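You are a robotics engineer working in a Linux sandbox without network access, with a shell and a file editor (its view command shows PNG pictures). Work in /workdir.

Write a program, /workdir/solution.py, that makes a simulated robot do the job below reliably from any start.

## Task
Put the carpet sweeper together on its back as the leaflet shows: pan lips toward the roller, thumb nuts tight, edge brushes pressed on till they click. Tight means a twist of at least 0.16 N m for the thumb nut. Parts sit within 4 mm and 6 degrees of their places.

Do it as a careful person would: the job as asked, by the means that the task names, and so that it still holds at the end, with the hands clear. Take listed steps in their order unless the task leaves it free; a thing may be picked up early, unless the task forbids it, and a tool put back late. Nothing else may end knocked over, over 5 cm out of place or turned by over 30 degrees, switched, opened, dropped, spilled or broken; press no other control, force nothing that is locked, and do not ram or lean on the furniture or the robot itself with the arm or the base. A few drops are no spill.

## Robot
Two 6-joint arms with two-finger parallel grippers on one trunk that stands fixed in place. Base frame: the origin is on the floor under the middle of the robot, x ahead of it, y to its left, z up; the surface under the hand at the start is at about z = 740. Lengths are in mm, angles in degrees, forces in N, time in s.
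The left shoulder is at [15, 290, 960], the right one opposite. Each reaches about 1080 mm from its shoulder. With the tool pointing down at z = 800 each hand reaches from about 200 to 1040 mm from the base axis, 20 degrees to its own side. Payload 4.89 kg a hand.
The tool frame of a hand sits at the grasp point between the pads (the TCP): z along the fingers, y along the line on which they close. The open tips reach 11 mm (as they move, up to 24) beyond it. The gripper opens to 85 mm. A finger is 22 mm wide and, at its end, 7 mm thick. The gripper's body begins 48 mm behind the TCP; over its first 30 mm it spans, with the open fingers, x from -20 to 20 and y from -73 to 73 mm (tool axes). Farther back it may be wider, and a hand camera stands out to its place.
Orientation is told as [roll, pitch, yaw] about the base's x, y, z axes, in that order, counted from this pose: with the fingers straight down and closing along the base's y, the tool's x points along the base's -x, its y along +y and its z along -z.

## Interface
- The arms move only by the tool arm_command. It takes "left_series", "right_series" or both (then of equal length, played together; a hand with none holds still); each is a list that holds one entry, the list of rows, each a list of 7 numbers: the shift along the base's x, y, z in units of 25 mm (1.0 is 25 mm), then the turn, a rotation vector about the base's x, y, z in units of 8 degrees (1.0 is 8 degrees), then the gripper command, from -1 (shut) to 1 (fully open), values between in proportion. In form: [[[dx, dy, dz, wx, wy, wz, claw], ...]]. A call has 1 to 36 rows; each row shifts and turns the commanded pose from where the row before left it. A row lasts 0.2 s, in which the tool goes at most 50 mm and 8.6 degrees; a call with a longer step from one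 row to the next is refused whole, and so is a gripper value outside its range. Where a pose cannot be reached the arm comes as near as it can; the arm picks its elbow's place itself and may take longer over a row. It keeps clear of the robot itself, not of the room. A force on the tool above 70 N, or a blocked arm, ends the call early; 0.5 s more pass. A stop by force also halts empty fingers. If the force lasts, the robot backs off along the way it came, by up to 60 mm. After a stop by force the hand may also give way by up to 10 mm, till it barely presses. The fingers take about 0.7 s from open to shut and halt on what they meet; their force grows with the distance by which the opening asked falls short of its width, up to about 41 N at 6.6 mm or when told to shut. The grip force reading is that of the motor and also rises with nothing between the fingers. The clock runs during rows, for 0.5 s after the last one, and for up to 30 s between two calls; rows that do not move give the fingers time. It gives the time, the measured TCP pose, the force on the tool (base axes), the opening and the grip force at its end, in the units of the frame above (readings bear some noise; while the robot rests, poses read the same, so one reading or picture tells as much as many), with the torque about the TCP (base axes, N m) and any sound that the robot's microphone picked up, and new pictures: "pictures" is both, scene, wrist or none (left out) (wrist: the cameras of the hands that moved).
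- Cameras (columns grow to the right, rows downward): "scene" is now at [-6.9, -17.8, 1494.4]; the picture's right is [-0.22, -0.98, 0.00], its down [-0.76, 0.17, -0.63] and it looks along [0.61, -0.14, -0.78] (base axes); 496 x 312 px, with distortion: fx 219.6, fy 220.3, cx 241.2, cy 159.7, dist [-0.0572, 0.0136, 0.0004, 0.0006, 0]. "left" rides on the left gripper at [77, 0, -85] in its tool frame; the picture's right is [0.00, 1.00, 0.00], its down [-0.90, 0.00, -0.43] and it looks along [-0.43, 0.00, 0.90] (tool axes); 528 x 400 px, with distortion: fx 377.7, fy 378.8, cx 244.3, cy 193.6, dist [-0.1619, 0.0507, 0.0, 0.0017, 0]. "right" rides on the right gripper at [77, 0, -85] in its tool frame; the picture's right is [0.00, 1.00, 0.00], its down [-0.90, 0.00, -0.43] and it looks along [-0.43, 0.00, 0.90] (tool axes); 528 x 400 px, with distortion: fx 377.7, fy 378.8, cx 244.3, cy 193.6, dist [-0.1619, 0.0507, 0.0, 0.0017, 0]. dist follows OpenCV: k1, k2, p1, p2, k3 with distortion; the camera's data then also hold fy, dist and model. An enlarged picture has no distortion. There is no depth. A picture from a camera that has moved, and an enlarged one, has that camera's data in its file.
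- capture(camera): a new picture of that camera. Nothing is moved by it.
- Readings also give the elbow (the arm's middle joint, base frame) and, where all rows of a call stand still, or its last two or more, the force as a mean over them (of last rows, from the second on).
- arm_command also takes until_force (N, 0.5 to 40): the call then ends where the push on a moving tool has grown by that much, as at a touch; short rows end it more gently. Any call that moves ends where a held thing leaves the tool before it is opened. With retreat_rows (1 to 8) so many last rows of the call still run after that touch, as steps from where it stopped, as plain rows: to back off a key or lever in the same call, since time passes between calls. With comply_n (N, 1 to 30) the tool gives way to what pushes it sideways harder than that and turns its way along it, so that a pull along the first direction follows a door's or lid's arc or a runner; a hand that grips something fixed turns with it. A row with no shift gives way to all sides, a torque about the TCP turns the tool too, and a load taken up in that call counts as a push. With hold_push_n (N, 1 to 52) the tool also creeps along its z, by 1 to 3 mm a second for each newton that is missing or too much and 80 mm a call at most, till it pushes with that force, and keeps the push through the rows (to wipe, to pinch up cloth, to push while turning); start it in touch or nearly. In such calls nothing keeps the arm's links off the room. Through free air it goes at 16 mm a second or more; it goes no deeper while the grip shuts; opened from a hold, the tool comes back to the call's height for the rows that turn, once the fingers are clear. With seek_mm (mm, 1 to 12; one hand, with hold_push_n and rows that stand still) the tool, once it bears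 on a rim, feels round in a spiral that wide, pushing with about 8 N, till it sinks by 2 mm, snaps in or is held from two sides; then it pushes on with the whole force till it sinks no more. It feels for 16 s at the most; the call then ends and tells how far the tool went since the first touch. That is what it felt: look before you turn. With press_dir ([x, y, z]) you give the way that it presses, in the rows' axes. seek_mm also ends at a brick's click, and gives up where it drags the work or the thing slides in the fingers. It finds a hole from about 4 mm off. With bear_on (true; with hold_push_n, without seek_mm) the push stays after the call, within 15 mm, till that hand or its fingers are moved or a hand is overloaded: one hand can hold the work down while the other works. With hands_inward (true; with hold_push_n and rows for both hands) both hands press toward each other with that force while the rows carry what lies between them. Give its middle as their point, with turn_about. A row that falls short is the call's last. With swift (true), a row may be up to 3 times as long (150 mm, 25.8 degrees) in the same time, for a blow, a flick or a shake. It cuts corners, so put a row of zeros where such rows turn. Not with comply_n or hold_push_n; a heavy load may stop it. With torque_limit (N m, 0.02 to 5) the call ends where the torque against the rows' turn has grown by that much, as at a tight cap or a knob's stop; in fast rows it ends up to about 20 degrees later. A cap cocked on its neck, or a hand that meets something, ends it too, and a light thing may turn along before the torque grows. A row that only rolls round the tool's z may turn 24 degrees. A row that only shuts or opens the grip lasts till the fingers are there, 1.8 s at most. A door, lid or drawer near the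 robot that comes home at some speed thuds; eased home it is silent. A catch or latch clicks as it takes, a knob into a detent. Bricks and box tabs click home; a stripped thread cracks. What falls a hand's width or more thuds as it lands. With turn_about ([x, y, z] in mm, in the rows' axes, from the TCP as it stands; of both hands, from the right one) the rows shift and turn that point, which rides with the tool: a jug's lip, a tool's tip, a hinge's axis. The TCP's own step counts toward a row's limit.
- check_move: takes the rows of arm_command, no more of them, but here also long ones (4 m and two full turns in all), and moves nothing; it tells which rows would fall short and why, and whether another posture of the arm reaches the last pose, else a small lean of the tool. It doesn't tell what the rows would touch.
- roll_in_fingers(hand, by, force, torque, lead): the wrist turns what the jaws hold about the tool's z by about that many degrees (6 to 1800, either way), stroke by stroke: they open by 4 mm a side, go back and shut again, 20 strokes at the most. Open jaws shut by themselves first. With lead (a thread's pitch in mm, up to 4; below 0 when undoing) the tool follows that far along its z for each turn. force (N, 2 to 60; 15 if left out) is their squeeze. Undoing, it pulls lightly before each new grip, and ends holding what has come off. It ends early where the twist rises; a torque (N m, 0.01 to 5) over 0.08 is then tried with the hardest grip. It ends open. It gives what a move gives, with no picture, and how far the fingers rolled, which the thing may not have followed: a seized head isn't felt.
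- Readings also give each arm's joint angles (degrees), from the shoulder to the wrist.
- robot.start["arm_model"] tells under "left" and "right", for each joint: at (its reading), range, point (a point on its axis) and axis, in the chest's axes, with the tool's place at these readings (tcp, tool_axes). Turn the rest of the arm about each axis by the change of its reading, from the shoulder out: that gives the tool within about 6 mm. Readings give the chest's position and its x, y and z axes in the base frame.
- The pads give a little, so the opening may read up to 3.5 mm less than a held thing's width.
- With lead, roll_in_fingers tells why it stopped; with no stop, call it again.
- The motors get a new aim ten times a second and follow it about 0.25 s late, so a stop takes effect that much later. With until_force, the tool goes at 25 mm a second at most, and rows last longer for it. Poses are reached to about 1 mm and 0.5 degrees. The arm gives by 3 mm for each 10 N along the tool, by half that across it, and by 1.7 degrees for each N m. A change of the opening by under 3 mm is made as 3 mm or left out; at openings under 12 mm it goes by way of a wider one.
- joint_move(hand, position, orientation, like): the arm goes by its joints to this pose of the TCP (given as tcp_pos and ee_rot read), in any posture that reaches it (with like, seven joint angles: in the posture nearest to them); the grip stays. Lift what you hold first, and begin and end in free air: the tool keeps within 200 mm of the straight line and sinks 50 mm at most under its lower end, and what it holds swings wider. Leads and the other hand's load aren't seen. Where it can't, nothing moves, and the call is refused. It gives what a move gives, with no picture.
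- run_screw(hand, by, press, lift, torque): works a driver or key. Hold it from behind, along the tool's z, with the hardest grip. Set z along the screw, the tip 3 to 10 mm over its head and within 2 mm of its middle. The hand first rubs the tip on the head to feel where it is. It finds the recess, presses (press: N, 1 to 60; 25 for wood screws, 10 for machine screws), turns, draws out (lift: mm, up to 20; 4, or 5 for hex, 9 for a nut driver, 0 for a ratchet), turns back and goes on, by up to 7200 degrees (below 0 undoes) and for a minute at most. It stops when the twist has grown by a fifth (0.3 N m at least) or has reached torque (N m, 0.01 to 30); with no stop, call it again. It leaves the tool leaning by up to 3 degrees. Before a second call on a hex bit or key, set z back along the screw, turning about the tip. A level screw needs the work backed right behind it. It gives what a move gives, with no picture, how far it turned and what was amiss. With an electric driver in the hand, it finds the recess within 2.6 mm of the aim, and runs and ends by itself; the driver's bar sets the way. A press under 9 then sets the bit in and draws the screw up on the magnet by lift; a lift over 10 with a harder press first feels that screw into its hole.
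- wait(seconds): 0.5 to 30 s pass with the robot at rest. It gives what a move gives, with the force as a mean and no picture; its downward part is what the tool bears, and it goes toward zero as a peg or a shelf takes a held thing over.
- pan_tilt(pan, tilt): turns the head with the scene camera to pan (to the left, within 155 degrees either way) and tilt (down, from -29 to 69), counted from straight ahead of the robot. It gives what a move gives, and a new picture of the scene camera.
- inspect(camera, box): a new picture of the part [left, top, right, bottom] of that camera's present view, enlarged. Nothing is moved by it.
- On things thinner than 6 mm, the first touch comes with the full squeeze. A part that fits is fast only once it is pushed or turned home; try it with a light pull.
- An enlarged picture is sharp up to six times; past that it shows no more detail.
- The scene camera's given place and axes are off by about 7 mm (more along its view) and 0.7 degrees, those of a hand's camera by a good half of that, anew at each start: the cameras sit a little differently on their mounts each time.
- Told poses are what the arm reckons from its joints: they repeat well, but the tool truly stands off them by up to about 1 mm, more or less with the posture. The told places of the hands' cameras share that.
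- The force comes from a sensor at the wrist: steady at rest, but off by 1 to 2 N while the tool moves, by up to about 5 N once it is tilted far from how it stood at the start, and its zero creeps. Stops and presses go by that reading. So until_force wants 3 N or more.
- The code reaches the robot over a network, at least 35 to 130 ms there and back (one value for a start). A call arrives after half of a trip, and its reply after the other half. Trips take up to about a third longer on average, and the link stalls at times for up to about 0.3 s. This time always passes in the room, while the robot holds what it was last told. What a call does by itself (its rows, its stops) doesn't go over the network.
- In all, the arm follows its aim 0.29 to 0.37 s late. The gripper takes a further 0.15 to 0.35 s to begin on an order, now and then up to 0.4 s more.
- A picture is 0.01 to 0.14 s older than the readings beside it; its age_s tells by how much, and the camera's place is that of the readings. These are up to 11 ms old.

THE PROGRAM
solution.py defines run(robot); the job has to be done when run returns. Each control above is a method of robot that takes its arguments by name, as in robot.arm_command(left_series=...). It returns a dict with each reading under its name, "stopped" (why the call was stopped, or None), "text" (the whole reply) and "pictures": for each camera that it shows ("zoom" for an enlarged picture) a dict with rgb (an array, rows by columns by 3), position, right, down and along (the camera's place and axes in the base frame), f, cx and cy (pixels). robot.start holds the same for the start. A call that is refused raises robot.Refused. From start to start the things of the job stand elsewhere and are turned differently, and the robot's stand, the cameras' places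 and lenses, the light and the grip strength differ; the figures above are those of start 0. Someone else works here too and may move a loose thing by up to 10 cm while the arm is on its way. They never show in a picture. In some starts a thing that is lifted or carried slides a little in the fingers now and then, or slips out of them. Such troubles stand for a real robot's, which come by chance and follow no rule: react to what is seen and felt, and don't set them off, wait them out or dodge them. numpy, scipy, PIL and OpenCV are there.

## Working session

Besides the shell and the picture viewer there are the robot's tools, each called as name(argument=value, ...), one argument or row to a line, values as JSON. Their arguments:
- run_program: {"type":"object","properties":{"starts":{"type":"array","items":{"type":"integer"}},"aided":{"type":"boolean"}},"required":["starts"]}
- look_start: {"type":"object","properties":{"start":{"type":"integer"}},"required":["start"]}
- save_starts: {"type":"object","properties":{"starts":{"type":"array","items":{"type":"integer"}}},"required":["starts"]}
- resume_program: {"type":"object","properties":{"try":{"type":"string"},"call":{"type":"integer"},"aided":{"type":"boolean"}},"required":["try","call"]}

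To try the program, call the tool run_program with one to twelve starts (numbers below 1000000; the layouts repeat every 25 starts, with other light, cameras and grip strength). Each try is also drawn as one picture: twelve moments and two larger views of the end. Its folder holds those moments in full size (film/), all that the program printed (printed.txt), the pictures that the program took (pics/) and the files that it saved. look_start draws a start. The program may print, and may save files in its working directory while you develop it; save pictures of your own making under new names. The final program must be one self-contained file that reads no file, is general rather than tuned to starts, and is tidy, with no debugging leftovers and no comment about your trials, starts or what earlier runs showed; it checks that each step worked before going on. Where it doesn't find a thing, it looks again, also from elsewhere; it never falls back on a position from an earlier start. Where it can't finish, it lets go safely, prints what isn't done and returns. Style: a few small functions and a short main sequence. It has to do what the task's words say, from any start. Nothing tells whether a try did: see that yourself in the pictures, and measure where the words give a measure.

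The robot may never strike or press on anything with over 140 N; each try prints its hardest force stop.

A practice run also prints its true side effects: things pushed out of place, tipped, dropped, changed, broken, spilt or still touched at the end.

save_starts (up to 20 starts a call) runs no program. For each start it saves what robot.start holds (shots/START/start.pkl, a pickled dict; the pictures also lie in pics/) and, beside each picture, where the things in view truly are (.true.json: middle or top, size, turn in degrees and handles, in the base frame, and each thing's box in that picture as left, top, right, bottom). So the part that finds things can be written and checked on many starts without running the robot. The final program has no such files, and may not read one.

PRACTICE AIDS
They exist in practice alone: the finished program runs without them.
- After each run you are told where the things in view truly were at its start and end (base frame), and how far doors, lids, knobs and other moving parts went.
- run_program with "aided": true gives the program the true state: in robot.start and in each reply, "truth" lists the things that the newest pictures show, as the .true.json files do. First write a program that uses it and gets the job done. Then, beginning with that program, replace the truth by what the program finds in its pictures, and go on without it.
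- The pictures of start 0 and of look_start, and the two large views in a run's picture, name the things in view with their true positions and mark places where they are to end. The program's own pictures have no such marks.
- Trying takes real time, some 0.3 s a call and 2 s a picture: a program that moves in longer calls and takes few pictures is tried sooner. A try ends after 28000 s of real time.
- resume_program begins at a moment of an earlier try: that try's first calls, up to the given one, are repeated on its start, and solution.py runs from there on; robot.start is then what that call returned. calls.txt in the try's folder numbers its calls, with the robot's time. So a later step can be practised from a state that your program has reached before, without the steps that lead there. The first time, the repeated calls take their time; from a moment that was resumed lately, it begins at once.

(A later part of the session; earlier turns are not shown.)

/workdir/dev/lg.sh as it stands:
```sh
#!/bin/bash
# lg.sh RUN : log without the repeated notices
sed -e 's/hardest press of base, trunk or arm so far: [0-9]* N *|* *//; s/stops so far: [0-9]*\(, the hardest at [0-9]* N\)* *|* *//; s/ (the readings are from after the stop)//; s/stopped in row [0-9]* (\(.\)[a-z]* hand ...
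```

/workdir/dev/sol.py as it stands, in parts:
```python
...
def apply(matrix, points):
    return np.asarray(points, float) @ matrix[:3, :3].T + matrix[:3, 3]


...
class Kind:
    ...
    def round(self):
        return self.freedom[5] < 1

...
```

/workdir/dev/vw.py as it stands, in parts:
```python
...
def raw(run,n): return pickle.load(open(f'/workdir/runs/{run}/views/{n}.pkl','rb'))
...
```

```bash
cd /workdir; for s in 1 4; do echo "== $s"; dev/lg.sh 014_start$s | grep "survey thumb\|survey edge" | head -2;  dev/lg.sh 014_start$s | awk '/fit_part axle cover \[0. 103/{f=1;next} /FAILED a edge/{exit} f{print}' | grep -v "choose -> None" | cut -c1-170 | head -95; done
```

```text
== 1
75/41 survey thumb nut [-236 273 -39]t35 [-236 49 -43]t35 [-34 212 -30]t7 [-235 134 -42]t35
75/41 survey edge brush [-222 -10 -45]t8 [-205 -63 -56]t1 [-193 -124 -51]t1 [-172 96 -66]t129
471/258 outline (v85,v86) moved [-0.3 0.1 -0.3 1.9 4.4 -0.] share 0.81 err[0. 0.2 0.2] tilt0
471/258 locate -> [-33.7 210.2 -37.9 0.3 0.1 27.9] err[0. 0.2 0.2] tilt0
471/258 choose -> Plan(16,right,part[-33.7 210.2 -37.9 0. 0. 0.],grasp[0. 0. 20.7 0. 0. 90.],seat[84. -103. 14. 0. 0. -90.]) 
481/262 pick_up -> True 
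481/263 after pick v 87 d[-1. 0.5 -1.1] tilt1 turn13.7 w21.1
485/265 outline (v88) moved [-1.8 0.4 0.6 -0.5 0.6 -0.] share 0.86 err[-0.4 0.9 1.1] tilt1
485/265 pose_in_hand -> [-1.8 0.4 -20.1 -0.6 -0.5 -90.] 
485/265 over seat v 88 d[-1.5 -0.5 -0.5] tilt1 turn13.7 w21.1
488/267 * r: touch [85.4 -102.8 38.4 0.5 -0.8 0.1] w 21.10 F [-0.5 0.5 -0.1]
489/268 * r: touch [85.4 -103.2 35.1 0.6 -0.7 0.1] w 21.10 F [-0.1 0.8 0.6]
489/268 insert -> True 
497/274 outline (v89,v90) moved [0.1 -0.2 0.8 -1.2 1.5 -0.] share 0.68 err[0.4 -0.1 1.] tilt0
497/274 sits -> True 
497/274 fit_part thumb nut [84. -103. 14. 0. 0. 0.] -> None 
507/279 outline (v91,v92) moved [-0.2 0.1 -0.6 -4.2 2.1 0.] share 0.84 err[0.2 -0.4 1.2] tilt31
507/279 locate -> [-235.7 273.6 -41.6 -15.4 28. 147.1] err[0.2 -0.4 1.2] tilt31
507/279 choose -> Plan(135,left,part[-235.7 273.6 -41.6 0. 31.7 177.5],grasp[-4.4 0. 21.4 0. 12. 180.],seatNone) 
516/283 pick_up -> True 
516/284 after pick v 93 d[-0.4 0.2 -1.1] tilt31 turn13.6 w22.3
521/286 * l: touch [-140. 150.2 -16.7 0.2 11.8 -0.1] w 22.30 F [-0.3 0.5 0.]
522/287 * l: touch [-140. 150.2 -16.8 0.1 11.8 -0.1] w 22.30 F [0.1 0.2 -0.4]
525/289 set_down -> None 
537/294 outline (v94,v95) moved [-0.2 0. -0.2 2.5 6.1 0.] share 0.79 err[0.8 -0.1 0.6] tilt0
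537/294 locate -> [-144.9 149.7 -37.5 -0.3 -0.3 27.4] err[0.8 -0.1 0.6] tilt0
537/294 choose -> Plan(-7,right,part[-144.9 149.7 -37.5 0. 0. 0.],grasp[0. 0. 20.7 0. 0. 0.],seat[-84. -103. 14. 0. 0. 0.]) 
545/298 pick_up -> True 
545/299 after pick v 96 d[-1. -0.4 -1.6] tilt0 turn13.7 w22.3
548/301 outline (v97) moved [-0.8 0.4 0.1 0.2 1.7 0.] share 0.83 err[-0.4 0.7 1.7] tilt0
548/301 pose_in_hand -> [-0.8 0.4 -20.6 0.2 1.7 0.] 
548/301 over seat v 97 d[-0.4 -0.3 -1.7] tilt0 turn13.7 w22.3
551/303 * r: touch [-83.6 -103.3 35.7 -0.2 -1.7 -0.] w 22.00 F [-0.2 1.1 0.]
552/304 * r: touch [-83.6 -103.2 35.7 -0.3 -1.8 -0.1] w 22.00 F [-0.2 1.3 0.2]
552/304 insert -> True 
560/310 outline (v98,v99) moved [0.5 -0.3 0.2 -0.7 -0.2 -0.] share 0.73 err[0.4 0.5 0.4] tilt0
560/310 sits -> True 
560/310 fit_part thumb nut [-84. -103. 14. 0. 0. 0.] -> None 
570/315 outline (v100,v101) moved [-0.1 0.2 -0.9 -4.8 3.5 -0.] share 0.91 err[-0.2 -1.3 1.5] tilt33
570/315 locate -> [-235.4 134. -41.3 -15. 29.7 147.9] err[-0.2 -1.3 1.5] tilt33
570/315 choose -> Plan(132,left,part[-235.4 134. -41.3 0. 33. 176.4],grasp[-4.4 0. 21. 0. 12. 180.],seatNone) 
579/319 pick_up -> True 
579/320 after pick v 102 d[-1.4 0.4 -0.4] tilt33 turn13.6 w21.1
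585/322 * l: touch [-140.5 149.9 -17.4 0.2 12.1 0.2] w 21.10 F [-0.4 -0.4 0.2]
586/323 * l: touch [-140.4 149.9 -17.4 0.1 12.1 0.1] w 21.10 F [-0.1 0. -0.5]
589/325 set_down -> None 
601/330 outline (v103,v104) moved [-0.3 0.1 -0.2 3.5 6.1 -0.] share 0.90 err[0.5 0.2 0.9] tilt0
601/330 locate -> [-146.2 149.7 -37.2 0.2 0.5 27.6] err[0.5 0.2 0.9] tilt0
601/330 choose -> Plan(-5,right,part[-146.2 149.7 -37.2 0. 0. 0.],grasp[0. 0. 20.7 0. 0. 0.],seat[84. 103. 14. 0. 0. 0.]) 
609/334 pick_up -> True 
609/335 after pick v 105 d[0.2 -0.2 -1.2] tilt0 turn13.7 w21.1
611/337 outline (v106) moved [0.2 -0.1 0.2 -0.2 1.2 0.] share 0.89 err[0.3 -0.1 0.8] tilt0
611/337 pose_in_hand -> [0.2 -0.1 -20.5 -0.2 1.2 0.] 
611/337 over seat v 106 d[-0.1 -0. -0.6] tilt0 turn13.7 w21.1
614/339 * r: touch [83.3 103.1 35.3 0.2 -1.2 -0.1] w 21.10 F [-0.6 0.5 0.6]
614/339 insert -> True 
622/345 outline (v107,v108) moved [0.1 0.1 0.6 -0.1 1.1 -0.] share 0.67 err[0.1 0.3 0.7] tilt0
622/345 sits -> True 
622/345 fit_part thumb nut [84. 103. 14. 0. 0. 0.] -> None 
629/349 outline (v109,v110) moved [-0. 0.1 -0.8 4.2 2.4 0.] share 0.85 err[0.7 0.1 0.2] tilt33
629/349 locate -> [-235.6 48.6 -41.9 14.9 28.6 -151.6] err[0.7 0.1 0.2] tilt33
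629/349 choose -> Plan(150,right,part[-235.6 48.6 -41.9 0. 32. 179.4],grasp[-1.1 0. 22.3 0. 12. 180.],seatNone) 
637/353 pick_up -> True 
637/354 after pick v 111 d[-0.8 0.2 -0.3] tilt33 turn13.7 w21.1
642/356 * r: touch [-193.7 49.8 -0.5 -0.1 11.8 0.1] w 21.10 F [-0.5 0.6 -0.7]
644/357 * r: touch [-193.7 49.7 -15.9 -0.1 11.9 0.1] w 21.10 F [-0.5 0.6 -0.1]
645/358 * r: touch [-193.6 49.7 -16. -0.1 12. 0.1] w 21.10 F [-0.1 0.9 0.7]
648/360 set_down -> None 
654/364 outline (v112,v113) moved [-0. 0. -0.4 3.7 3.8 -0.] share 0.79 err[0.5 -0.3 0.8] tilt0
654/364 locate -> [-194.9 49.9 -37.4 0. -0.8 25.9] err[0.5 -0.3 0.8] tilt0
654/364 choose -> Plan(-7,right,part[-194.9 49.9 -37.4 0. 0. 0.],grasp[0. 0. 20.7 0. 0. 0.],seat[-84. 103. 14. 0. 0. 0.]) 
657/366 * r: touch [-195.4 49.8 4.9 0.1 0. -0.] w 34.40 F [-0.6 0.4 -0.1]
659/367 * r: touch [-195.1 50.1 0.9 0.2 -0. -0.] w 34.40 F [-0.5 0.3 0.2]
660/368 * r: touch [-195.4 50.1 0.9 0.2 -0. -0.] w 34.40 F [-0.4 0.2 -0.1]
663/370 pick_up -> False 
663/371 after pick v 114 d[-0.1 0. -58.4] tilt0 turn13.7 w31.3
687/383 survey thumb nut [-196 50 -41]t44 [-70 -75 -28]t7 [120 96 -22]t21 [135 -107 -40]t98 [114 -132 -17]t28
695/387 locate -> None 
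701/391 locate -> None 
707/395 locate -> [84.3 -102.8 15.4 -174. 57.7 -178.2] err[-0.4 0. 1.5] tilt0
707/395 choose -> Plan(194,right,part[84.3 -102.8 15.4 180. 57.9 174.7],grasp[-19.2 0. -5.7 180. -72. 180.],seatNone) 
715/399 pick_up -> True 
715/400 after pick v 126 d[0.4 -0.3 -2.1] tilt0 turn13.7 w21.1
719/401 * the right wrist leant on something, up to 66 N | r: the arm was blocked (hand on something outside) [-73.2 -161.8 91.6 106.9 -8.4 -2.5] w 21.10 F [1.2 1.9 3.3]
720/402 * the right wrist leant on something, up to 72 N | r: the arm was blocked (hand on something outside) [-73.6 -164. 92.7 107.6 -9.3 -2.6] w 21.10 F [0.3 1.6 3.2]
722/403 * the right wrist leant on something, up to 75 N | r: the arm was blocked (hand on something outside) [-72.9 -166.6 94.1 108.6 -9.9 -2.7] w 21.10 F [0.7 2.3 2.7]
723/404 * the right wrist leant on something, up to 65 N | r: touch [-72.8 -167.1 94.4 109.2 -10.2 -2.5] w 21.10 F [0.8 2.4 2.7]
724/405 * the right wrist leant on something, up to 14 N | [-72.7 -167.2 95.2 108.8 -10. -2.5] w 31.30 F [0.7 2.2 2.8]
726/406 * the right wrist leant on something, up to 45 N | [-71.2 -204. 84.8 108.6 -10. -2.7] w 31.30 F [0.8 1.9 3.5]
726/406 set_down -> None 
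730/407 * the right wrist leant on something, up to 39 N | [-195. -200.2 47.6 -0.2 -0.4 -28.3] w 85.20 F [-0.3 -0.1 0.2]
733/410 locate -> None 
733/410 FAILED a thumb nut could not be fitted
739/414 locate -> [-224.5 -9.1 -30.1 0.2 1.4 54.] 
739/414 choose -> Plan(-3,right,part[-224.5 -9.1 -30.1 0. 0. 0.],grasp[0. 0. 13.2 0. 0. 0.],seat[44. -148. 1.5 0. 0. 90.]) 
749/419 pick_up -> False 
749/420 after pick v 131 d[14.5 -51.2 -39.3] tilt0 turn13.7 w36.0
== 4
73/41 survey thumb nut [-241 282 -33]t34 [-206 189 -27]t27 [-37 210 -23]t24 [84 201 -40]t4
73/41 survey edge brush [-226 -131 -34]t1 [-162 -180 -48]t4 [-144 -23 -49]t4 [-119 52 -58]t119
506/284 outline (v95,v96) moved [0.1 0.1 -0.5 1.2 -2.8 -0.] share 0.93 err[0.2 -0.1 0.2] tilt0
506/284 locate -> [-203.8 188.6 -37.8 -0. 0.1 152.6] err[0.2 -0.1 0.2] tilt0
506/284 choose -> Plan(1,right,part[-203.8 188.6 -37.8 0. 0. 0.],grasp[0. 0. 20.7 0. 0. 90.],seat[84. -103. 14. 0. 0. -90.]) 
514/288 pick_up -> True 
514/289 after pick v 97 d[0.3 -0.2 0.] tilt0 turn-3.5 w22.3
518/291 outline (v98) moved [-1.2 -0.5 1.4 0. 1.3 -0.] share 0.92 err[-0.5 -0.1 2.] tilt0
518/291 pose_in_hand -> [-1.2 -0.5 -19.3 -1.3 0. -90.] 
518/291 over seat v 98 d[-0.7 -0.4 -0.6] tilt0 turn-3.5 w22.3
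521/293 * r: touch [85.3 -102.3 38.8 -0. -1.3 0.] w 21.20 F [0.4 -0.6 0.9]
522/294 * r: touch [85.2 -102.3 38.8 -0.1 -1.3 0.1] w 21.20 F [0.2 -0.5 1.]
524/296 * r: touch [85. -102.7 38.6 0. -1.3 0.1] w 21.20 F [1.8 0. 0.5]
526/297 * r: touch [85. -102.7 38.6 -0. -1.3 0.] w 21.20 F [1.8 0.3 0.6]
528/299 * r: touch [84. -102.3 35.7 -0.1 -1.3 0.1] w 21.20 F [0. 0.1 -1.7]
529/300 insert -> True 
537/306 outline (v99,v100) moved [0.5 0.2 0.1 -1. 0.4 0.] share 0.60 err[0.6 -0.5 0.1] tilt0
537/306 sits -> True 
537/306 fit_part thumb nut [84. -103. 14. 0. 0. 0.] -> None 
548/311 outline (v101,v102) moved [-0.1 0. -0.1 0.2 -1.4 -0.] share 0.79 err[0.8 -0.2 1.] tilt0
548/311 locate -> [83. 202.2 -37.4 -1.3 1.7 152.2] err[0.8 -0.2 1.] tilt0
548/311 choose -> Plan(2,left,part[83. 202.2 -37.4 0. 0. 0.],grasp[0. 0. 20.7 0. 0. 90.],seat[-84. -103. 14. 0. 0. -90.]) 
557/315 pick_up -> True 
557/316 after pick v 103 d[-0.7 0.3 -1.3] tilt0 turn-3.4 w22.3
561/318 outline (v104) moved [-1.2 -0.2 -0.1 -0.2 1.3 0.] share 0.86 err[0.1 -0.6 1.3] tilt0
561/318 pose_in_hand -> [-1.2 -0.2 -20.8 -1.3 -0.2 -90.] 
561/318 over seat v 104 d[-1.3 0.5 -1.4] tilt0 turn-3.4 w22.3
564/320 * l: touch [-83.4 -102.8 35.3 0.3 -1.3 -0.3] w 22.30 F [-0.3 -0.4 0.1]
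564/320 insert -> True 
571/326 outline (v105,v106) moved [0.2 -0.3 1.2 -2.8 -0.1 -0.] share 0.67 err[0.1 -0.9 1.6] tilt0
571/326 sits -> True 
571/326 fit_part thumb nut [-84. -103. 14. 0. 0. 0.] -> None 
577/330 outline (v107,v108) moved [-0.3 0. -0.3 0.4 4.8 -0.] share 0.85 err[0.5 -0.3 1.1] tilt0
577/330 locate -> [-36.3 207.1 -37.3 0.2 0.4 28.2] err[0.5 -0.3 1.1] tilt0
577/330 choose -> Plan(31,left,part[-36.3 207.1 -37.3 0. 0. 0.],grasp[0. 0. 20.7 0. 0. 60.],seat[84. 103. 14. 0. 0. -60.]) 
587/334 pick_up -> True 
587/335 after pick v 109 d[-0. -0.1 -0.3] tilt1 turn-3.4 w21.2
590/337 outline (v110) moved [-1.2 -0.5 0.6 -0.3 2.6 0.] share 0.91 err[-1. -0.6 1.2] tilt2
590/337 pose_in_hand -> [-1.2 -0.5 -20.1 -2.4 1.1 -60.] 
590/337 over seat v 110 d[-0.2 0.1 -0.6] tilt2 turn-3.4 w21.2
593/339 * l: touch [84.9 103.7 39. 0.5 -2.6 0.1] w 21.20 F [-0.2 0. 0.3]
594/340 * l: touch [84.9 103.9 39. 0. -2.5 -0.3] w 21.20 F [-0.9 -0.1 0.8]
596/342 * l: touch [84.8 103. 38.9 0.5 -2.6 0.1] w 21.20 F [0. 0.2 0.7]
597/343 * l: touch [84.8 103.2 38.9 0.4 -2.6 0.1] w 21.20 F [-0.2 0.5 0.9]
600/345 * l: touch [83.9 103.3 38. 0.1 -2.6 -0.2] w 21.20 F [-0.2 0.5 -1.1]
601/346 * l: touch [83.7 103.6 34.6 0.1 -2.6 -0.3] w 21.20 F [0.4 0.2 1.]
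601/346 insert -> True 
609/352 outline (v111,v112) moved [0.1 0.5 0.4 0.1 1.2 0.] share 0.62 err[-0.4 -0.6 0.9] tilt0
609/352 sits -> True 
609/352 fit_part thumb nut [84. 103. 14. 0. 0. 0.] -> None 
615/356 outline (v113,v114) moved [-0.1 -0.2 -2.3 -0.5 -2.8 -0.] share 0.85 err[0.7 -0.4 0.4] tilt0
615/356 locate -> [-239.9 284.1 -47. 0.1 -1.6 4.6] err[0.7 -0.4 0.4] tilt0
615/356 choose -> Plan(195,left,part[-239.9 284.1 -47. 0. 0. 0.],grasp[0. 0. 28.7 0. 0. 0.],seatNone) 
624/361 pick_up -> False 
624/362 after pick v 115 d[-0.6 0.3 -40.] tilt0 turn-3.4 w32.0
642/373 survey thumb nut [-241 285 -36]t37 [118 -93 -33]t41 [122 156 -41]t5 [156 -101 -34]t2 [159 103 -37]t2
649/377 locate -> None 
661/382 locate -> None 
666/386 locate -> None 
679/391 locate -> None 
690/396 outline (v129,v130) moved [0.1 0.3 -2.1 -0.5 2.3 0.] share 0.80 err[0.5 -0.8 1.1] tilt0
690/396 locate -> [-240.1 283.6 -46.4 -0.8 1.1 150.4] err[0.5 -0.8 1.1] tilt0
690/396 choose -> Plan(122,left,part[-240.1 283.6 -46.4 0. 0. 0.],grasp[-3.5 0. 20.7 0. 0. 0.],seatNone) 
698/400 pick_up -> True 
698/401 after pick v 131 d[0.2 -0.2 -1.2] tilt0 turn-3.4 w21.2
703/403 * l: touch [-198.6 150.3 -16.5 0.3 -0.1 0.1] w 21.20 F [0.4 -0.4 0.7]
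704/404 * l: touch [-198.6 150.3 -16.5 0.3 -0.1 0.1] w 21.20 F [0.6 -0.1 0.6]
707/406 set_down -> None 
707/406 FAILED a thumb nut could not be fitted
718/411 locate -> [-225.7 -130.6 -29.6 0.1 -1. 173.1] err[-0.5 -1. 0.4] tilt0
718/411 choose -> Plan(-1,right,part[-225.7 -130.6 -29.6 0. 0. 0.],grasp[0. 0. 13.2 0. 0. 0.],seat[44. -148. 1.5 0. 0. 90.]) 
728/416 pick_up -> False 
728/417 after pick v 134 d[-1.9 0.3 -40.8] tilt0 turn-3.5 w36.4
733/421 locate -> [-167.3 -181.6 -29.9 0.2 1.7 9.9] 
733/421 choose -> Plan(-1,right,part[-167.3 -181.6 -29.9 0. 0. 0.],grasp[0. 0. 13.2 0. 0. 0.],seat[44. -148. 1.5 0. 0. 90.]) 
743/426 pick_up -> False 
743/427 after pick v 137 d[-59. 51.5 -39.5] tilt0 turn-3.5 w35.6
749/431 locate -> [-150.2 -21.8 -30.1 0. 0.1 126.6] 
749/431 choose -> Plan(-0,right,part[-150.2 -21.8 -30.1 0. 0. 0.],grasp[0. 0. 13.2 0. 0. 0.],seat[44. -148. 1.5 0. 0. 90.]) 
759/436 pick_up -> False 
759/437 after pick v 140 d[17.5 69. -40.6] tilt0 turn-3.5 w36.4
771/442 locate -> [-132.3 46.1 -29.8 0.4 -0.1 151.7] err[0. -0.6 0.7] tilt0
771/442 choose -> Plan(0,right,part[-132.3 46.1 -29.8 0. 0. 0.],grasp[0. 0. 13.2 0. 0. 0.],seat[44. -148. 1.5 0. 0. 90.]) 
787/448 pick_up -> False 
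787/449 after pick v 143 d[-0.2 2.7 -39.4] tilt0 turn-3.5 w35.6
812/461 survey edge brush [-226 -131 -34]t2 [-162 -180 -48]t2 [-145 -23 -46]t4 [-123 49 -50]t125
819/465 locate -> [-225.7 -130.7 -29.5 0.2 -1.1 174.4] err[0.6 -1.2 0.4] tilt0
819/465 choose -> Plan(-1,right,part[-225.7 -130.7 -29.5 0. 0. 0.],grasp[0. 0. 13.2 0. 0. 0.],seat[44. -148. 1.5 0. 0. 90.]) 
829/470 pick_up -> False 
829/471 after pick v 151 d[0.1 -0.5 -40.8] tilt0 turn-3.5 w36.4
835/475 locate -> [-150.3 -21.9 -29.7 0.1 -0.5 28.3] 
835/475 choose -> Plan(-0,right,part[-150.3 -21.9 -29.7 0. 0. 0.],grasp[0. 0. 13.2 0. 0. 0.],seat[44. -148. 1.5 0. 0. 90.]) 
845/480 pick_up -> False 
845/481 after pick v 154 d[17.7 67.7 -39.4] tilt0 turn-3.5 w36.4
```

```bash
cd /workdir; sed -n 413,418p runs/014_start4/calls.txt | cut -c1-250; python3 dev/vw.py 014_start4 132 133 134 113 114 115; for s in 7 25 27 36 42; do echo "== $s"; dev/lg.sh 014_start$s | grep "survey thumb\|survey edge" | head -2;  dev/lg.sh 014_start$s | awk '/fit_part axle cover \[0. 103/{f=1;next} /seat\[44. -148/{exit} f{print}' | grep -v "choose -> None\|outline\|touch\|pose_in_hand -> \[\|after pick\|over seat\|sits -> True\|pick_up -> True\|insert -> True" | sed 's/part\[[^]]*\],//; s/ err.*\]//' | cut -c1-150 ; done
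```

```text
413 722.9 s arm_command
414 724.5 s arm_command
415 726.1 s arm_command
416 727.7 s arm_command
417 727.8 s capture
418 730.3 s arm_command
== 7
72/41 survey thumb nut [-239 250 -40]t33 [3 192 -31]t7 [-214 95 -41]t34 [79 204 -38]t2
72/41 survey edge brush [-205 -24 -71]t2 [-170 -184 -95]t137 [-139 22 -55]t4 [-137 -128 -61]t129 [-178 -210 -64]t120
466/281 locate -> [4.6 190.3 -38.7 -0.7 -1.5 29.7] tilt0
466/281 choose -> Plan(2,right,grasp[0. 0. 20.7 0. 0. 0.],seat[84. -103. 14. 0. 0. 0.]) 
475/286 pick_up -> False 
488/292 locate -> [79. 204.1 -36.8 -1.1 -0.6 29.3] tilt0
488/292 choose -> Plan(124,left,grasp[0. 0. 20.7 0. 0. 90.],seatNone) 
508/302 set_down -> None 
520/307 locate -> [-144.4 149.8 -37.9 -0.3 -0.8 29.5] tilt0
520/307 choose -> Plan(-4,right,grasp[0. 0. 20.7 0. 0. 0.],seat[84. -103. 14. 0. 0. 0.]) 
565/345 fit_part thumb nut [84. -103. 14. 0. 0. 0.] -> None 
575/350 locate -> [-238.4 250.5 -46.8 -0.2 -1.2 15.4] tilt0
575/350 choose -> Plan(194,left,grasp[0. 0. 28.5 0. 0. 0.],seatNone) 
584/355 pick_up -> False 
590/360 locate -> [-214.6 93.2 -38.3 -0.4 -0.6 25.8] tilt0
590/360 choose -> Plan(-4,left,grasp[0. 0. 20.7 0. 0. 0.],seat[-84. -103. 14. 0. 0. 0.]) 
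610/375 fit_part thumb nut [-84. -103. 14. 0. 0. 0.] -> None 
627/386 survey thumb nut [-239 239 -34]t57 [43 250 -35]t3 [122 -92 -40]t45
639/391 locate -> [43.8 249.2 -38. -0.4 0.1 26.4] tilt0
639/391 choose -> Plan(69,left,grasp[0. 0. 20.7 0. 0. 0.],seat[84. 103. 14. 0. 0. 0.]) 
659/406 fit_part thumb nut [84. 103. 14. 0. 0. 0.] -> None 
664/410 locate -> [-238.3 234.7 -46.9 -0.1 1.1 166.9] tilt0
664/410 choose -> Plan(195,left,grasp[0. 0. 28.6 0. 0. 0.],seatNone) 
674/415 pick_up -> False 
684/421 locate -> None 
707/433 survey thumb nut [-238 243 -41]t37 [9 39 -43]t40 [109 76 -28]t31 [-49 -78 -39]t10 [117 -67 -42]t33 [153 82 -40]t13 [176 -122 -58]t10 [166 131 
719/438 locate -> [-238.5 243.2 -45.9 0.1 -0. 23.1] tilt0
719/438 choose -> Plan(185,left,grasp[0. 0. 27.6 0. 0. 0.],seatNone) 
728/443 pick_up -> False 
740/449 locate -> None 
753/454 locate -> None 
766/459 locate -> None 
766/459 FAILED a thumb nut could not be fitted
772/463 locate -> [-147.8 19.5 -30.7 1. -0.5 157.] tilt0
== 25
74/41 survey thumb nut [-235 199 -42]t5 [65 197 -39]t6 [-128 96 -33]t3
74/41 survey edge brush [-170 -168 -50]t2 [-185 74 -52]t2 [-223 -384 -51]t3 [-130 -103 -51]t1 [-181 51 -69]t121
502/276 locate -> [-125.9 97.3 -37.4 0.5 0.7 27.4] tilt0
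502/276 choose -> Plan(-6,right,grasp[0. 0. 20.7 0. 0. 0.],seat[84. -103. 14. 0. 0. 0.]) 
530/297 fit_part thumb nut [84. -103. 14. 0. 0. 0.] -> None 
535/301 locate -> [64.9 196.9 -37.1 -1.3 -1.5 27.7] tilt0
535/301 choose -> Plan(-2,right,grasp[0. 0. 20.7 0. 0. 60.],seat[-84. -103. 14. 0. 0. -60.]) 
558/316 fit_part thumb nut [-84. -103. 14. 0. 0. 0.] -> None 
569/321 locate -> [-234.5 199.8 -40.3 18.2 31.6 -148.8] tilt36
569/321 choose -> Plan(126,left,grasp[-4.2 0. 20.3 0. 12. 180.],seatNone) 
586/331 set_down -> None 
597/336 locate -> None 
619/348 survey thumb nut [116 -94 -32]t47
626/352 locate -> None 
648/364 survey thumb nut [-187 153 -54]t94 [-59 -114 -24]t8 [8 38 -43]t45 [-55 -82 -32]t19 [110 -74 -32]t33 [152 -119 -40]t9 [153 -78 -41]t12
656/368 locate -> None 
661/372 locate -> None 
666/376 locate -> None 
666/376 FAILED a thumb nut could not be fitted
678/381 locate -> [-191.2 157.3 -33.1 -25.3 88.1 -145.4] tilt90
678/381 choose -> Plan(163,left,grasp[-17.4 0. 11.4 0. -48. 0.],seatNone) 
699/391 set_down -> None 
710/396 locate -> [-187.6 158.1 -32.9 -28.2 89.7 -156.8] tilt90
710/396 choose -> Plan(169,right,grasp[-19.2 0. 6.7 0. 72. 180.],seatNone) 
729/406 set_down -> None 
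735/410 locate -> [-203.9 139.4 -37.6 -0.1 -0.6 151.7] tilt0
735/410 choose -> Plan(-6,right,grasp[0. 0. 20.7 0. 0. 0.],seat[-84. 103. 14. 0. 0. 0.]) 
755/425 fit_part thumb nut [-84. 103. 14. 0. 0. 0.] -> None 
762/429 locate -> None 
768/433 locate -> [-225.6 -374.8 -29.6 -0.1 0.1 13.6] 
== 27
93/53 survey thumb nut [-238 8 -46]t34 [-237 107 -43]t22 [-234 356 -47]t41
93/53 survey edge brush [-220 -275 -63]t3 [-245 -124 -36]t77 [-146 13 -51]t3 [-151 -129 -57]t3
572/332 locate -> [-236.9 107.2 -42.5 14.1 23.5 -148.5] tilt27
572/332 choose -> Plan(138,left,grasp[-4.5 0. 21.6 0. 12. 180.],seatNone) 
590/342 set_down -> None 
601/347 locate -> None 
606/351 locate -> [-238.2 7.7 -46.8 -20. 57.4 -133.5] tilt0
606/351 choose -> Plan(242,right,grasp[-24.5 0. 14.7 0. 60. 180.],seatNone) 
616/356 pick_up -> False 
626/362 locate -> [-235.2 353.9 -40.4 16.3 29.8 -152.5] tilt34
626/362 choose -> Plan(124,left,grasp[-4.2 0. 20.3 0. 12. 180.],seatNone) 
643/372 set_down -> None 
654/377 locate -> None 
678/389 survey thumb nut [-238 8 -40]t5 [-168 116 -51]t52
685/393 locate -> [-237.7 8. -48.5 -20.7 57.8 -127.6] tilt0
685/393 choose -> Plan(259,right,grasp[-25.9 0. 15.5 0. 60. 180.],seatNone) 
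695/398 pick_up -> False 
695/399 FAILED a thumb nut could not be fitted
706/404 locate -> [-169. 115.8 -37.5 -0.1 -0.1 27.3] tilt0
706/404 choose -> Plan(-4,left,grasp[0. 0. 20.7 0. 0. 0.],seat[-84. -103. 14. 0. 0. 0.]) 
728/420 fit_part thumb nut [-84. -103. 14. 0. 0. 0.] -> None 
744/431 survey thumb nut [-70 -74 -26]t12
750/435 locate -> None 
771/447 survey thumb nut [-244 19 -79]t102
778/451 locate -> [-247.6 9.4 -47.4 -1. -2.1 31.7] tilt0
778/451 choose -> Plan(-6,right,grasp[0. 0. 20.7 0. 0. 0.],seat[84. 103. 14. 0. 0. 0.]) 
799/466 fit_part thumb nut [84. 103. 14. 0. 0. 0.] -> None 
820/478 survey thumb nut [7 42 -39]t42 [110 74 -30]t40 [124 6 -48]t56 [153 80 -40]t9 [155 126 -41]t14
828/482 locate -> None 
833/486 locate -> None 
839/490 locate -> None 
844/494 locate -> None 
849/498 locate -> None 
870/510 survey thumb nut [-195 125 -50]t57 [-62 -92 -34]t8 [-64 -126 -34]t9 [144 113 -43]t46
877/514 locate -> None 
877/514 FAILED a thumb nut could not be fitted
884/518 locate -> [-245.5 -126.1 -40.1 9.9 79.4 -167.7] tilt81
884/518 choose -> Plan(156,right,grasp[-17.6 0. 3.1 0. 60. 180.],seatNone) 
903/528 set_down -> None 
909/532 locate -> [-195.6 -78.7 -30.7 -0.1 -0. 171.] tilt0
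== 36
71/41 survey thumb nut [-235 194 -41]t5 [-194 170 -32]t26
71/41 survey edge brush [-213 3 -77]t31 [-201 -100 -60]t2 [-222 -376 -53]t2 [-115 41 -61]t122
594/355 locate -> [-193.8 169.6 -38.1 -0.3 -0.5 27.5] tilt0
594/355 choose -> Plan(-3,right,grasp[0. 0. 20.7 0. 0. 0.],seat[84. -103. 14. 0. 0. 0.]) 
615/370 fit_part thumb nut [84. -103. 14. 0. 0. 0.] -> None 
626/375 locate -> None 
643/386 survey thumb nut [-215 121 -39]t5 [139 -106 -43]t98 [132 -149 -38]t1
651/390 locate -> [-215.6 120.3 -38.1 0.2 0.4 151.9] tilt0
651/390 choose -> Plan(-5,right,grasp[0. 0. 20.7 0. 0. 0.],seat[-84. -103. 14. 0. 0. 0.]) 
671/406 fit_part thumb nut [-84. -103. 14. 0. 0. 0.] -> None 
676/410 locate -> None 
681/414 locate -> None 
702/426 survey thumb nut [-241 294 -37]t34 [-234 194 -43]t32 [120 -92 -36]t38 [154 -103 -34]t11
709/430 locate -> None 
719/435 locate -> [-239.7 293. -47.3 -0.7 -1.8 26.6] tilt0
719/435 choose -> Plan(198,left,grasp[0. 0. 29. 0. 0. 0.],seatNone) 
728/440 pick_up -> False 
739/446 locate -> None 
750/451 locate -> None 
750/451 FAILED a thumb nut could not be fitted
766/462 survey thumb nut [-234 194 -46]t39 [-240 285 -72]t92 [9 38 -43]t45 [116 -68 -39]t33 [162 -122 -47]t9 [153 21 -43]t31 [169 -72 -53]t17
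774/466 locate -> None 
781/470 locate -> None 
786/474 locate -> None 
797/479 locate -> [-234.5 193.9 -40.6 17. 29.7 -151.4] tilt34
797/479 choose -> Plan(130,left,grasp[-0.8 0. 21. 0. 12. 180.],seatNone) 
807/485 * heard: thud | l: the held thing left the tool [-202.6 157.5 91.3 0.2 7. -0.6] w 0.00 F [0.7 0.3 -0.2]
818/489 set_down -> None 
823/493 locate -> [-192.9 189.9 -33. 28.6 89.3 -153.2] tilt90
823/493 choose -> Plan(221,left,grasp[-19.2 0. 6.7 0. 72. 180.],seatNone) 
839/503 set_down -> None 
845/507 locate -> [-191.7 150. -37.8 0.4 0.5 152.4] tilt0
845/507 choose -> Plan(-6,left,grasp[0. 0. 20.7 0. 0. 0.],seat[-84. 103. 14. 0. 0. 0.]) 
865/523 fit_part thumb nut [-84. 103. 14. 0. 0. 0.] -> None 
875/528 locate -> [-224.4 -367.6 -30.2 -0.4 2.7 12.3] 
== 42
72/41 survey thumb nut [-239 59 -41]t36 [-170 187 -38]t31 [-237 338 -45]t30 [-176 127 -48]t42
72/41 survey edge brush [-245 4 -35]t76 [-223 -83 -46]t2 [-192 -200 -46]t2 [-129 -78 -44]t3
461/270 locate -> [-170.2 187.1 -38. 0.2 -0.4 150.8] tilt0
461/270 choose -> Plan(1,right,grasp[0. 0. 20.7 0. 0. 90.],seat[84. -103. 14. 0. 0. -90.]) 
488/286 fit_part thumb nut [84. -103. 14. 0. 0. 0.] -> None 
494/290 locate -> [-238.4 59.4 -46.8 11.3 50.7 -97.3] tilt0
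494/290 choose -> Plan(240,right,grasp[-21.5 0. 19.8 0. 48. 180.],seatNone) 
505/295 pick_up -> False 
517/301 locate -> [-178.7 125.2 -38.2 -0. -0.9 26.5] tilt0
517/301 choose -> Plan(7,left,grasp[0. 0. 20.7 0. 0. 0.],seat[-84. -103. 14. 0. 0. 0.]) 
537/316 fit_part thumb nut [-84. -103. 14. 0. 0. 0.] -> None 
544/320 locate -> [-236.3 338. -42.1 12.9 29.8 -155.6] tilt31
544/320 choose -> Plan(140,left,grasp[-4.5 0. 21.8 0. 12. 180.],seatNone) 
560/330 set_down -> None 
572/335 locate -> [-195.7 148.5 -38.2 -0.2 -0.1 25.5] tilt0
572/335 choose -> Plan(5,right,grasp[0. 0. 20.7 0. 0. 0.],seat[84. 103. 14. 0. 0. 0.]) 
580/340 pick_up -> False 
603/353 survey thumb nut [-117 142 -33]t30 [-72 -80 -20]t16 [100 -58 -39]t35 [134 -108 -38]t11 [142 -61 -47]t32 [132 -148 -37]t4
610/357 locate -> None 
614/361 locate -> None 
620/365 locate -> [-116.4 141.1 -37.4 -0.2 0.3 27.8] tilt0
620/365 choose -> Plan(7,right,grasp[0. 0. 20.7 0. 0. -30.],seat[84. 103. 14. 0. 0. 30.]) 
639/380 fit_part thumb nut [84. 103. 14. 0. 0. 0.] -> None 
645/384 locate -> None 
651/388 locate -> None 
655/392 locate -> None 
677/404 survey thumb nut [117 -94 -33]t45 [114 144 -28]t34
683/408 locate -> None 
689/412 locate -> None 
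711/424 survey thumb nut [-238 59 -42]t39 [-60 -115 -24]t10 [8 40 -42]t46 [-56 -84 -28]t9 [110 73 -32]t34 [111 -74 -32]t32 [154 -122 -43]t11 [149 81 -
719/428 locate -> None 
719/428 FAILED a thumb nut could not be fitted
725/432 locate -> [-133.8 -76.2 -30.1 0.7 0.4 142.3] tilt0
```

View /workdir/dev/v.png

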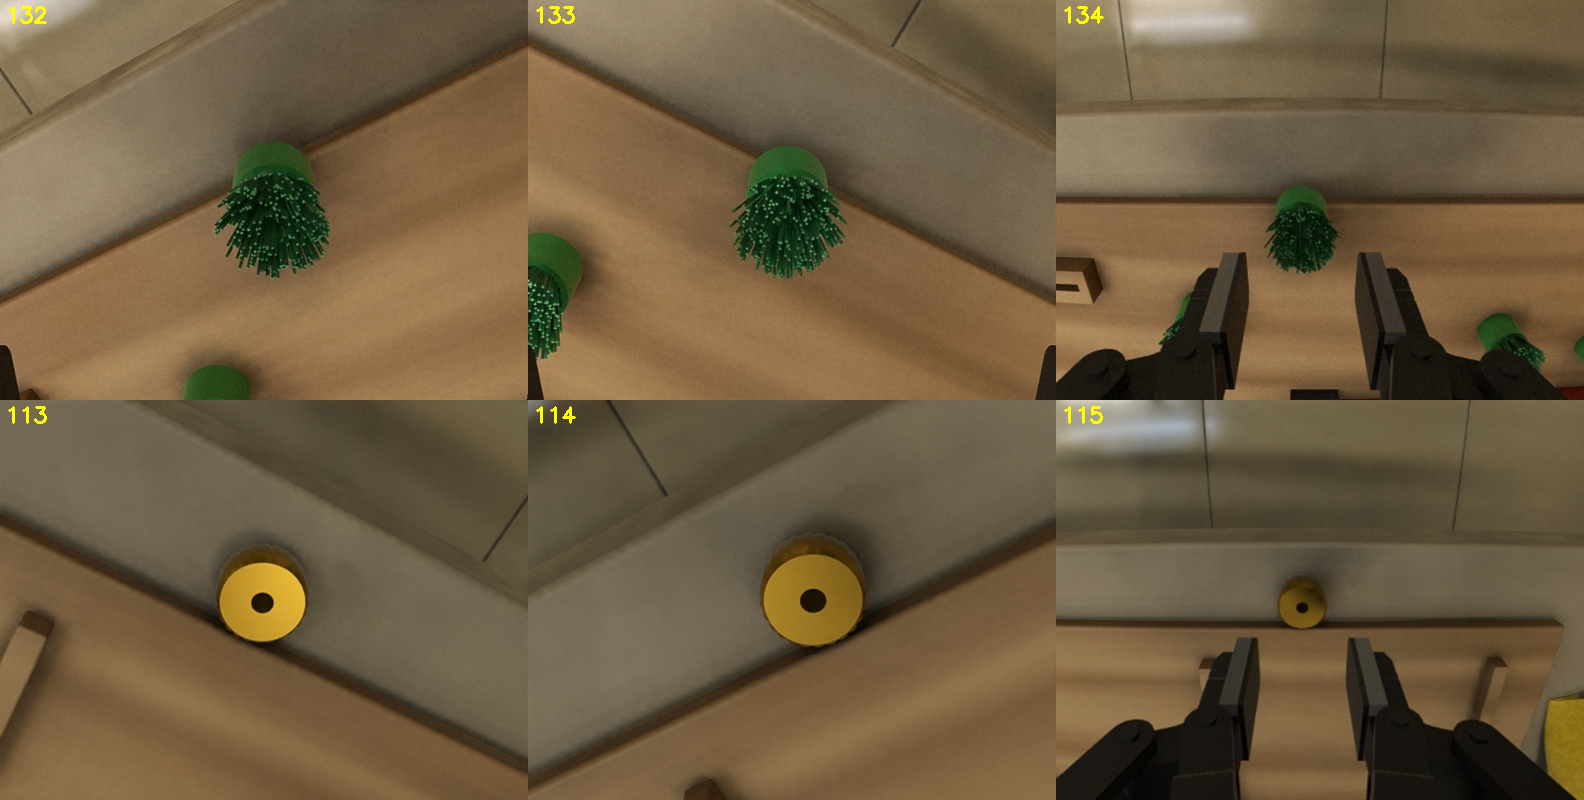

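```bash
cd /workdir
cat > dev/t6.py <<'E'
from vw import *
import glob,os
for s in (1,25,36,27):
    run=f'014_start{s}'; N=len(os.listdir(f'/workdir/runs/{run}/views')); seen=set()
    for n in range(15,N+1):
        d=raw(run,n); F=inv(d['frame'])
        for t in d['truth'] or []:
            if t['name'] in('thumb nut','edge brush'):
                p=apply(F,t['centre']); key=(t['name'],*np.round(p/6).astype(int),t['tilt']//10)
                if key not in seen and p[2]<-25: seen.add(key); print(s,n,t['name'][:5],p,t['tilt'],t['size'] if len(seen)<8 and s==1 else '')
E
cd dev; python3 t6.py | awk '{printf "%s | ", $0} NR%2==0{print ""}'; python3 -c "
from vw import *
print(raw('014_start1',17)['truth'][:3]); print({t['name'] for n in range(15,20) for t in raw('014_start1',n)['truth']})"
```

```text
1 15 thumb [-33.3 210.9 -38.8] 0 [23.0, 23.0, 12.0] | 1 15 thumb [-235.1   49.9  -42.8] 33 [23.0, 23.0, 12.0] | 
1 15 thumb [-235.8  274.   -42.8] 31 [23.0, 23.0, 12.0] | 1 15 thumb [-235.2  135.3  -42.8] 33 [23.0, 23.0, 12.0] | 
1 15 edge  [-181.    85.6  -30.8] 0 [29.0, 29.0, 28.0] | 1 15 edge  [-209.7  -59.2  -30.8] 0 [29.0, 29.0, 28.0] | 
1 17 thumb [-236.3  272.9  -42.1] 31 [23.0, 23.0, 12.0] | 1 17 thumb [-235.5  134.1  -42.1] 33  | 
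1 94 thumb [-145.6  149.8  -38.1] 0  | 1 112 thumb [-195.5   50.2  -38.1] 0  | 
1 114 edge  [-180.    87.9  -30.1] 0  | 1 115 thumb [-195.3   51.3  -38.8] 0  | 
1 127 thumb [ -67.5 -196.5  -33.1] 90  | 25 15 thumb [-127.2   97.   -38.8] 0  | 
25 15 thumb [-204.4  138.8  -38.8] 0  | 25 15 thumb [-235.6  199.1  -41.8] 42  | 
25 15 thumb [ 64.4 197.4 -38.8] 0  | 25 15 edge  [-138.1  -98.2  -30.8] 0  | 
25 15 edge  [-190.2   68.2  -30.8] 0  | 25 28 thumb [-233.2  199.7  -41.1] 37  | 
25 108 thumb [-190.2  157.6  -33.1] 90  | 25 131 thumb [-187.   157.3  -33.1] 90  | 
25 134 thumb [-177.1  150.5  -33.1] 90  | 25 150 edge  [-189.7   70.3  -30.1] 0  | 
25 215 edge  [-189.    71.5  -30.1] 0  | 36 15 thumb [-233.6  193.5  -41.6] 34  | 
36 15 thumb [-239.7  292.3  -46.6] 0  | 36 15 thumb [-193.3  169.5  -37.6] 0  | 
36 15 thumb [-214.8  120.4  -37.6] 0  | 36 15 edge  [-128.4   36.7  -29.6] 0  | 
36 15 edge  [-223.6   -0.2  -29.6] 0  | 36 150 thumb [-240.2  282.3  -46.6] 0  | 
36 169 thumb [-192.3  189.6  -32.6] 90  | 36 172 thumb [-191.3  149.6  -37.6] 0  | 
27 15 thumb [-251.4  111.2  -42. ] 28  | 27 15 thumb [-183.8  118.5  -38. ] 0  | 
27 15 thumb [-245.4  357.8  -42. ] 34  | 27 15 thumb [-254.4   12.1  -47. ] 0  | 
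27 15 edge  [-263.2 -121.   -41. ] 81  | 27 15 edge  [-168.    14.6  -30. ] 0  | 
27 20 thumb [-237.2  107.4  -41.6] 28  | 27 20 thumb [-169.7  115.6  -37.6] 0  | 
27 20 thumb [-234.5  354.   -41.6] 34  | 27 20 thumb [-238.8    8.2  -46.6] 0  | 
27 20 edge  [-245.9 -125.   -40.6] 81  | 27 20 edge  [-152.5   11.9  -29.6] 0  | 
27 118 thumb [-195.8  124.   -37.8] 0  | 27 118 thumb [-237.1  352.5  -41.8] 34  | 
27 126 thumb [-195.7  123.   -37.8] 0  | 27 126 thumb [-196.3  149.1  -37.8] 0  | 
27 135 thumb [-248.2    8.5  -46.8] 0  | 27 136 thumb [-248.1   10.   -46.6] 0  | 
27 185 edge  [-195.5  -79.   -29.8] 0  | 27 229 edge  [-151.9   15.   -29.6] 0  | 
27 239 edge  [-195.1  -74.9  -29.8] 0  | [{'name': 'dust pan', 'centre': [718.0, -545.0, 760.0], 'size': [158.0, 56.0, 40.0], 'yaw': -114.0, 'tilt': 0, 'foot_top_z': [740.0, 780.0]}, {'name': 'dust pan', 'centre': [534.0, -472.0, 769.0], 'size': [158.0, 56.0, 40.0], 'yaw': -104.0, 'tilt': 0, 'foot_top_z': [749.0, 789.0]}, {'name': 'brush roller', 'centre': [447.0, -446.0, 780.0], 'size': [224.0, 50.0, 50.0], 'yaw': -104.0, 'tilt': 11, 'foot_top_z': [751.0, 809.0]}]
{'dust pan', 'axle cover', 'edge brush', 'sweeper wheel', 'wiper strip', 'brush roller', 'thumb nut'}
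```

```bash
cd /workdir; dev/lg.sh 014_start25 | sed -n '/^569/,/^597/p' | cut -c1-150;  dev/lg.sh 014_start27 | sed -n '/^572/,/^654/p' | cut -c1-150; dev/lg.sh 014_start36 | sed -n '/^615/,/^643/p' | cut -c1-150; for s in 4 25 27 36; do dev/lg.sh 014_start$s | grep -A2 "left the tool" | grep -v pick_up | cut -c1-130; done
```

```text
569/321 outline (v105,v106) moved [0.1 0.2 -0.2 3.9 3.9 0.] share 0.74 err[0.1 0.5 2.4] tilt36
569/321 locate -> [-234.5 199.8 -40.3 18.2 31.6 -148.8] err[0.1 0.5 2.4] tilt36
569/321 choose -> Plan(126,left,part[-234.5 199.8 -40.3 0. 36. 179.1],grasp[-4.2 0. 20.3 0. 12. 180.],seatNone) 
577/325 pick_up -> True 
577/326 after pick v 107 d[-1. 0.3 -1.8] tilt37 turn13.8 w22.4
582/328 * l: touch [-190.4 149.7 -4.8 -0.2 11.9 0.2] w 22.40 F [-0.4 -0.7 0.4]
583/329 * l: touch [-190.4 149.7 -4.9 -0.2 11.9 0.2] w 22.10 F [-0.4 -0.7 0.5]
586/331 set_down -> None 
597/336 locate -> None 
572/332 outline (v115,v116) moved [-0. 0.1 -1.2 3.4 -0.8 -0.] share 0.74 err[0.3 -0.2 -0.9] tilt27
572/332 locate -> [-236.9 107.2 -42.5 14.1 23.5 -148.5] err[0.3 -0.2 -0.9] tilt27
572/332 choose -> Plan(138,left,part[-236.9 107.2 -42.5 0. 27.2 179.3],grasp[-4.5 0. 21.6 0. 12. 180.],seatNone) 
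580/336 pick_up -> True 
580/337 after pick v 117 d[-0.3 0.1 1.4] tilt27 turn7.8 w22.4
586/339 * l: touch [-190. 125.1 -17.8 -0.1 12. 0.1] w 22.40 F [-1.1 -0.8 0.8]
587/340 * l: touch [-190. 125.1 -17.8 -0.1 11.9 0.1] w 22.40 F [-0.7 -1. 0.1]
590/342 set_down -> None 
601/347 locate -> None 
601/347 choose -> None 
606/351 locate -> [-238.2 7.7 -46.8 -20. 57.4 -133.5] err[0.7 0.9 0.] tilt0
606/351 choose -> Plan(242,right,part[-238.2 7.7 -46.8 0. 59.5 -110.2],grasp[-24.5 0. 14.7 0. 60. 180.],seatNone) 
616/356 pick_up -> False 
616/357 after pick v 122 d[-1.6 1. -41.1] tilt0 turn8.0 w32.0
626/362 outline (v123,v124) moved [0.2 0.3 -0.3 5.8 1.5 0.] share 0.87 err[0.3 0.1 1.2] tilt34
626/362 locate -> [-235.2 353.9 -40.4 16.3 29.8 -152.5] err[0.3 0.1 1.2] tilt34
626/362 choose -> Plan(124,left,part[-235.2 353.9 -40.4 0. 33.6 177.],grasp[-4.2 0. 20.3 0. 12. 180.],seatNone) 
634/366 pick_up -> True 
634/367 after pick v 125 d[-0.4 -0.2 -0.8] tilt35 turn7.8 w22.4
639/369 * l: touch [-190. 149.5 -7.1 0.1 12. 0.1] w 22.40 F [0.5 -0.4 1.]
640/370 * l: touch [-190.2 149.6 -7. 0.1 12.1 0.1] w 22.40 F [-0.2 -0.4 -0.1]
643/372 set_down -> None 
654/377 locate -> None 
615/370 outline (v122,v123) moved [-0.1 0.4 -0. -0.7 0.2 -0.] share 0.64 err[-0.5 0.4 -1.2] tilt0
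615/370 sits -> True 
615/370 fit_part thumb nut [84. -103. 14. 0. 0. 0.] -> None 
626/375 outline (v124,v125) moved [-1.1 0.1 -1.1 6. 1.6 0.] share 0.22 err[-2.5 0.2 0.7] tilt34
626/375 locate -> None 
626/375 choose -> None 
643/386 survey thumb nut [-215 121 -39]t5 [139 -106 -43]t98 [132 -149 -38]t1
129/72 * r: the held thing left the tool [170.9 -298.2 41.3 0.8 3.6 -19.4] w 44.60 F [-0.3 0.4 -1.1]
129/73 after pick v 30 d[6.8 6.3 -45.2] tilt4 turn-3.5 w44.6
225/119 * r: the held thing left the tool [-187.2 -300.2 46.7 0. -0.2 -90.1] w 0.00 F [0.2 -0.1 -0.9]
225/120 after pick v 45 d[-0.3 1.2 -44.4] tilt3 turn13.5 w0.0
109/61 * r: the held thing left the tool [168.6 -325.1 40.4 0.1 3.9 -18.5] w 30.00 F [-0.7 0.3 -0.2]
109/62 after pick v 28 d[12.6 -5.6 -42.6] tilt4 turn8.0 w30.0
--
278/152 * r: the held thing left the tool [-185.1 -302. 47.3 0. -0.3 -90.] w 0.00 F [-0.3 0.7 0.]
278/153 after pick v 59 d[-1.9 1.6 -44.7] tilt11 turn8.0 w0.0
--
513/296 * l: the held thing left the tool [-148.1 295. 89.4 -0.2 0.1 -69.1] w 16.00 F [-1. -0.4 -0.4]
530/307 survey axle cover [-167 345 -41]t6
539/312 outline (v109,v110) moved [0.6 0. 0.6 -0.3 0.6 0.] share 0.81 err[-0.2 -0.2 -1.] tilt4
182/104 * r: the held thing left the tool [-103.7 -297.3 47.7 0.3 -0.1 -89.9] w 38.30 F [-0.3 -0.1 -0.1]
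182/105 after pick v 34 d[-1.5 -6. -37.4] tilt16 turn3.1 w38.3
--
252/145 * r: the held thing left the tool [-186.1 -300. 46.3 0. -0.2 -89.9] w 0.00 F [-0.6 0. -0.7]
252/146 after pick v 48 d[0.8 1.9 -42.7] tilt4 turn3.1 w0.0
--
528/317 * l: the held thing left the tool [-182.4 352.1 29.7 0.3 -0.1 -90.1] w 32.70 F [0. 0.4 -0.5]
528/318 after pick v 106 d[0.8 -0.4 -45.4] tilt0 turn2.9 w32.7
--
807/485 * heard: thud | l: the held thing left the tool [-202.6 157.5 91.3 0.2 7. -0.6] w 0.00 F [0.7 0.3 -0.2]
814/486 * l: touch [-193.2 149.7 -18. -0. 11.7 -0.1] w 0.00 F [0.5 0. 0.9]
815/487 * l: touch [-193.2 149.7 -18. -0. 11.7 -0.1] w 0.00 F [0.5 0.1 0.4]
```

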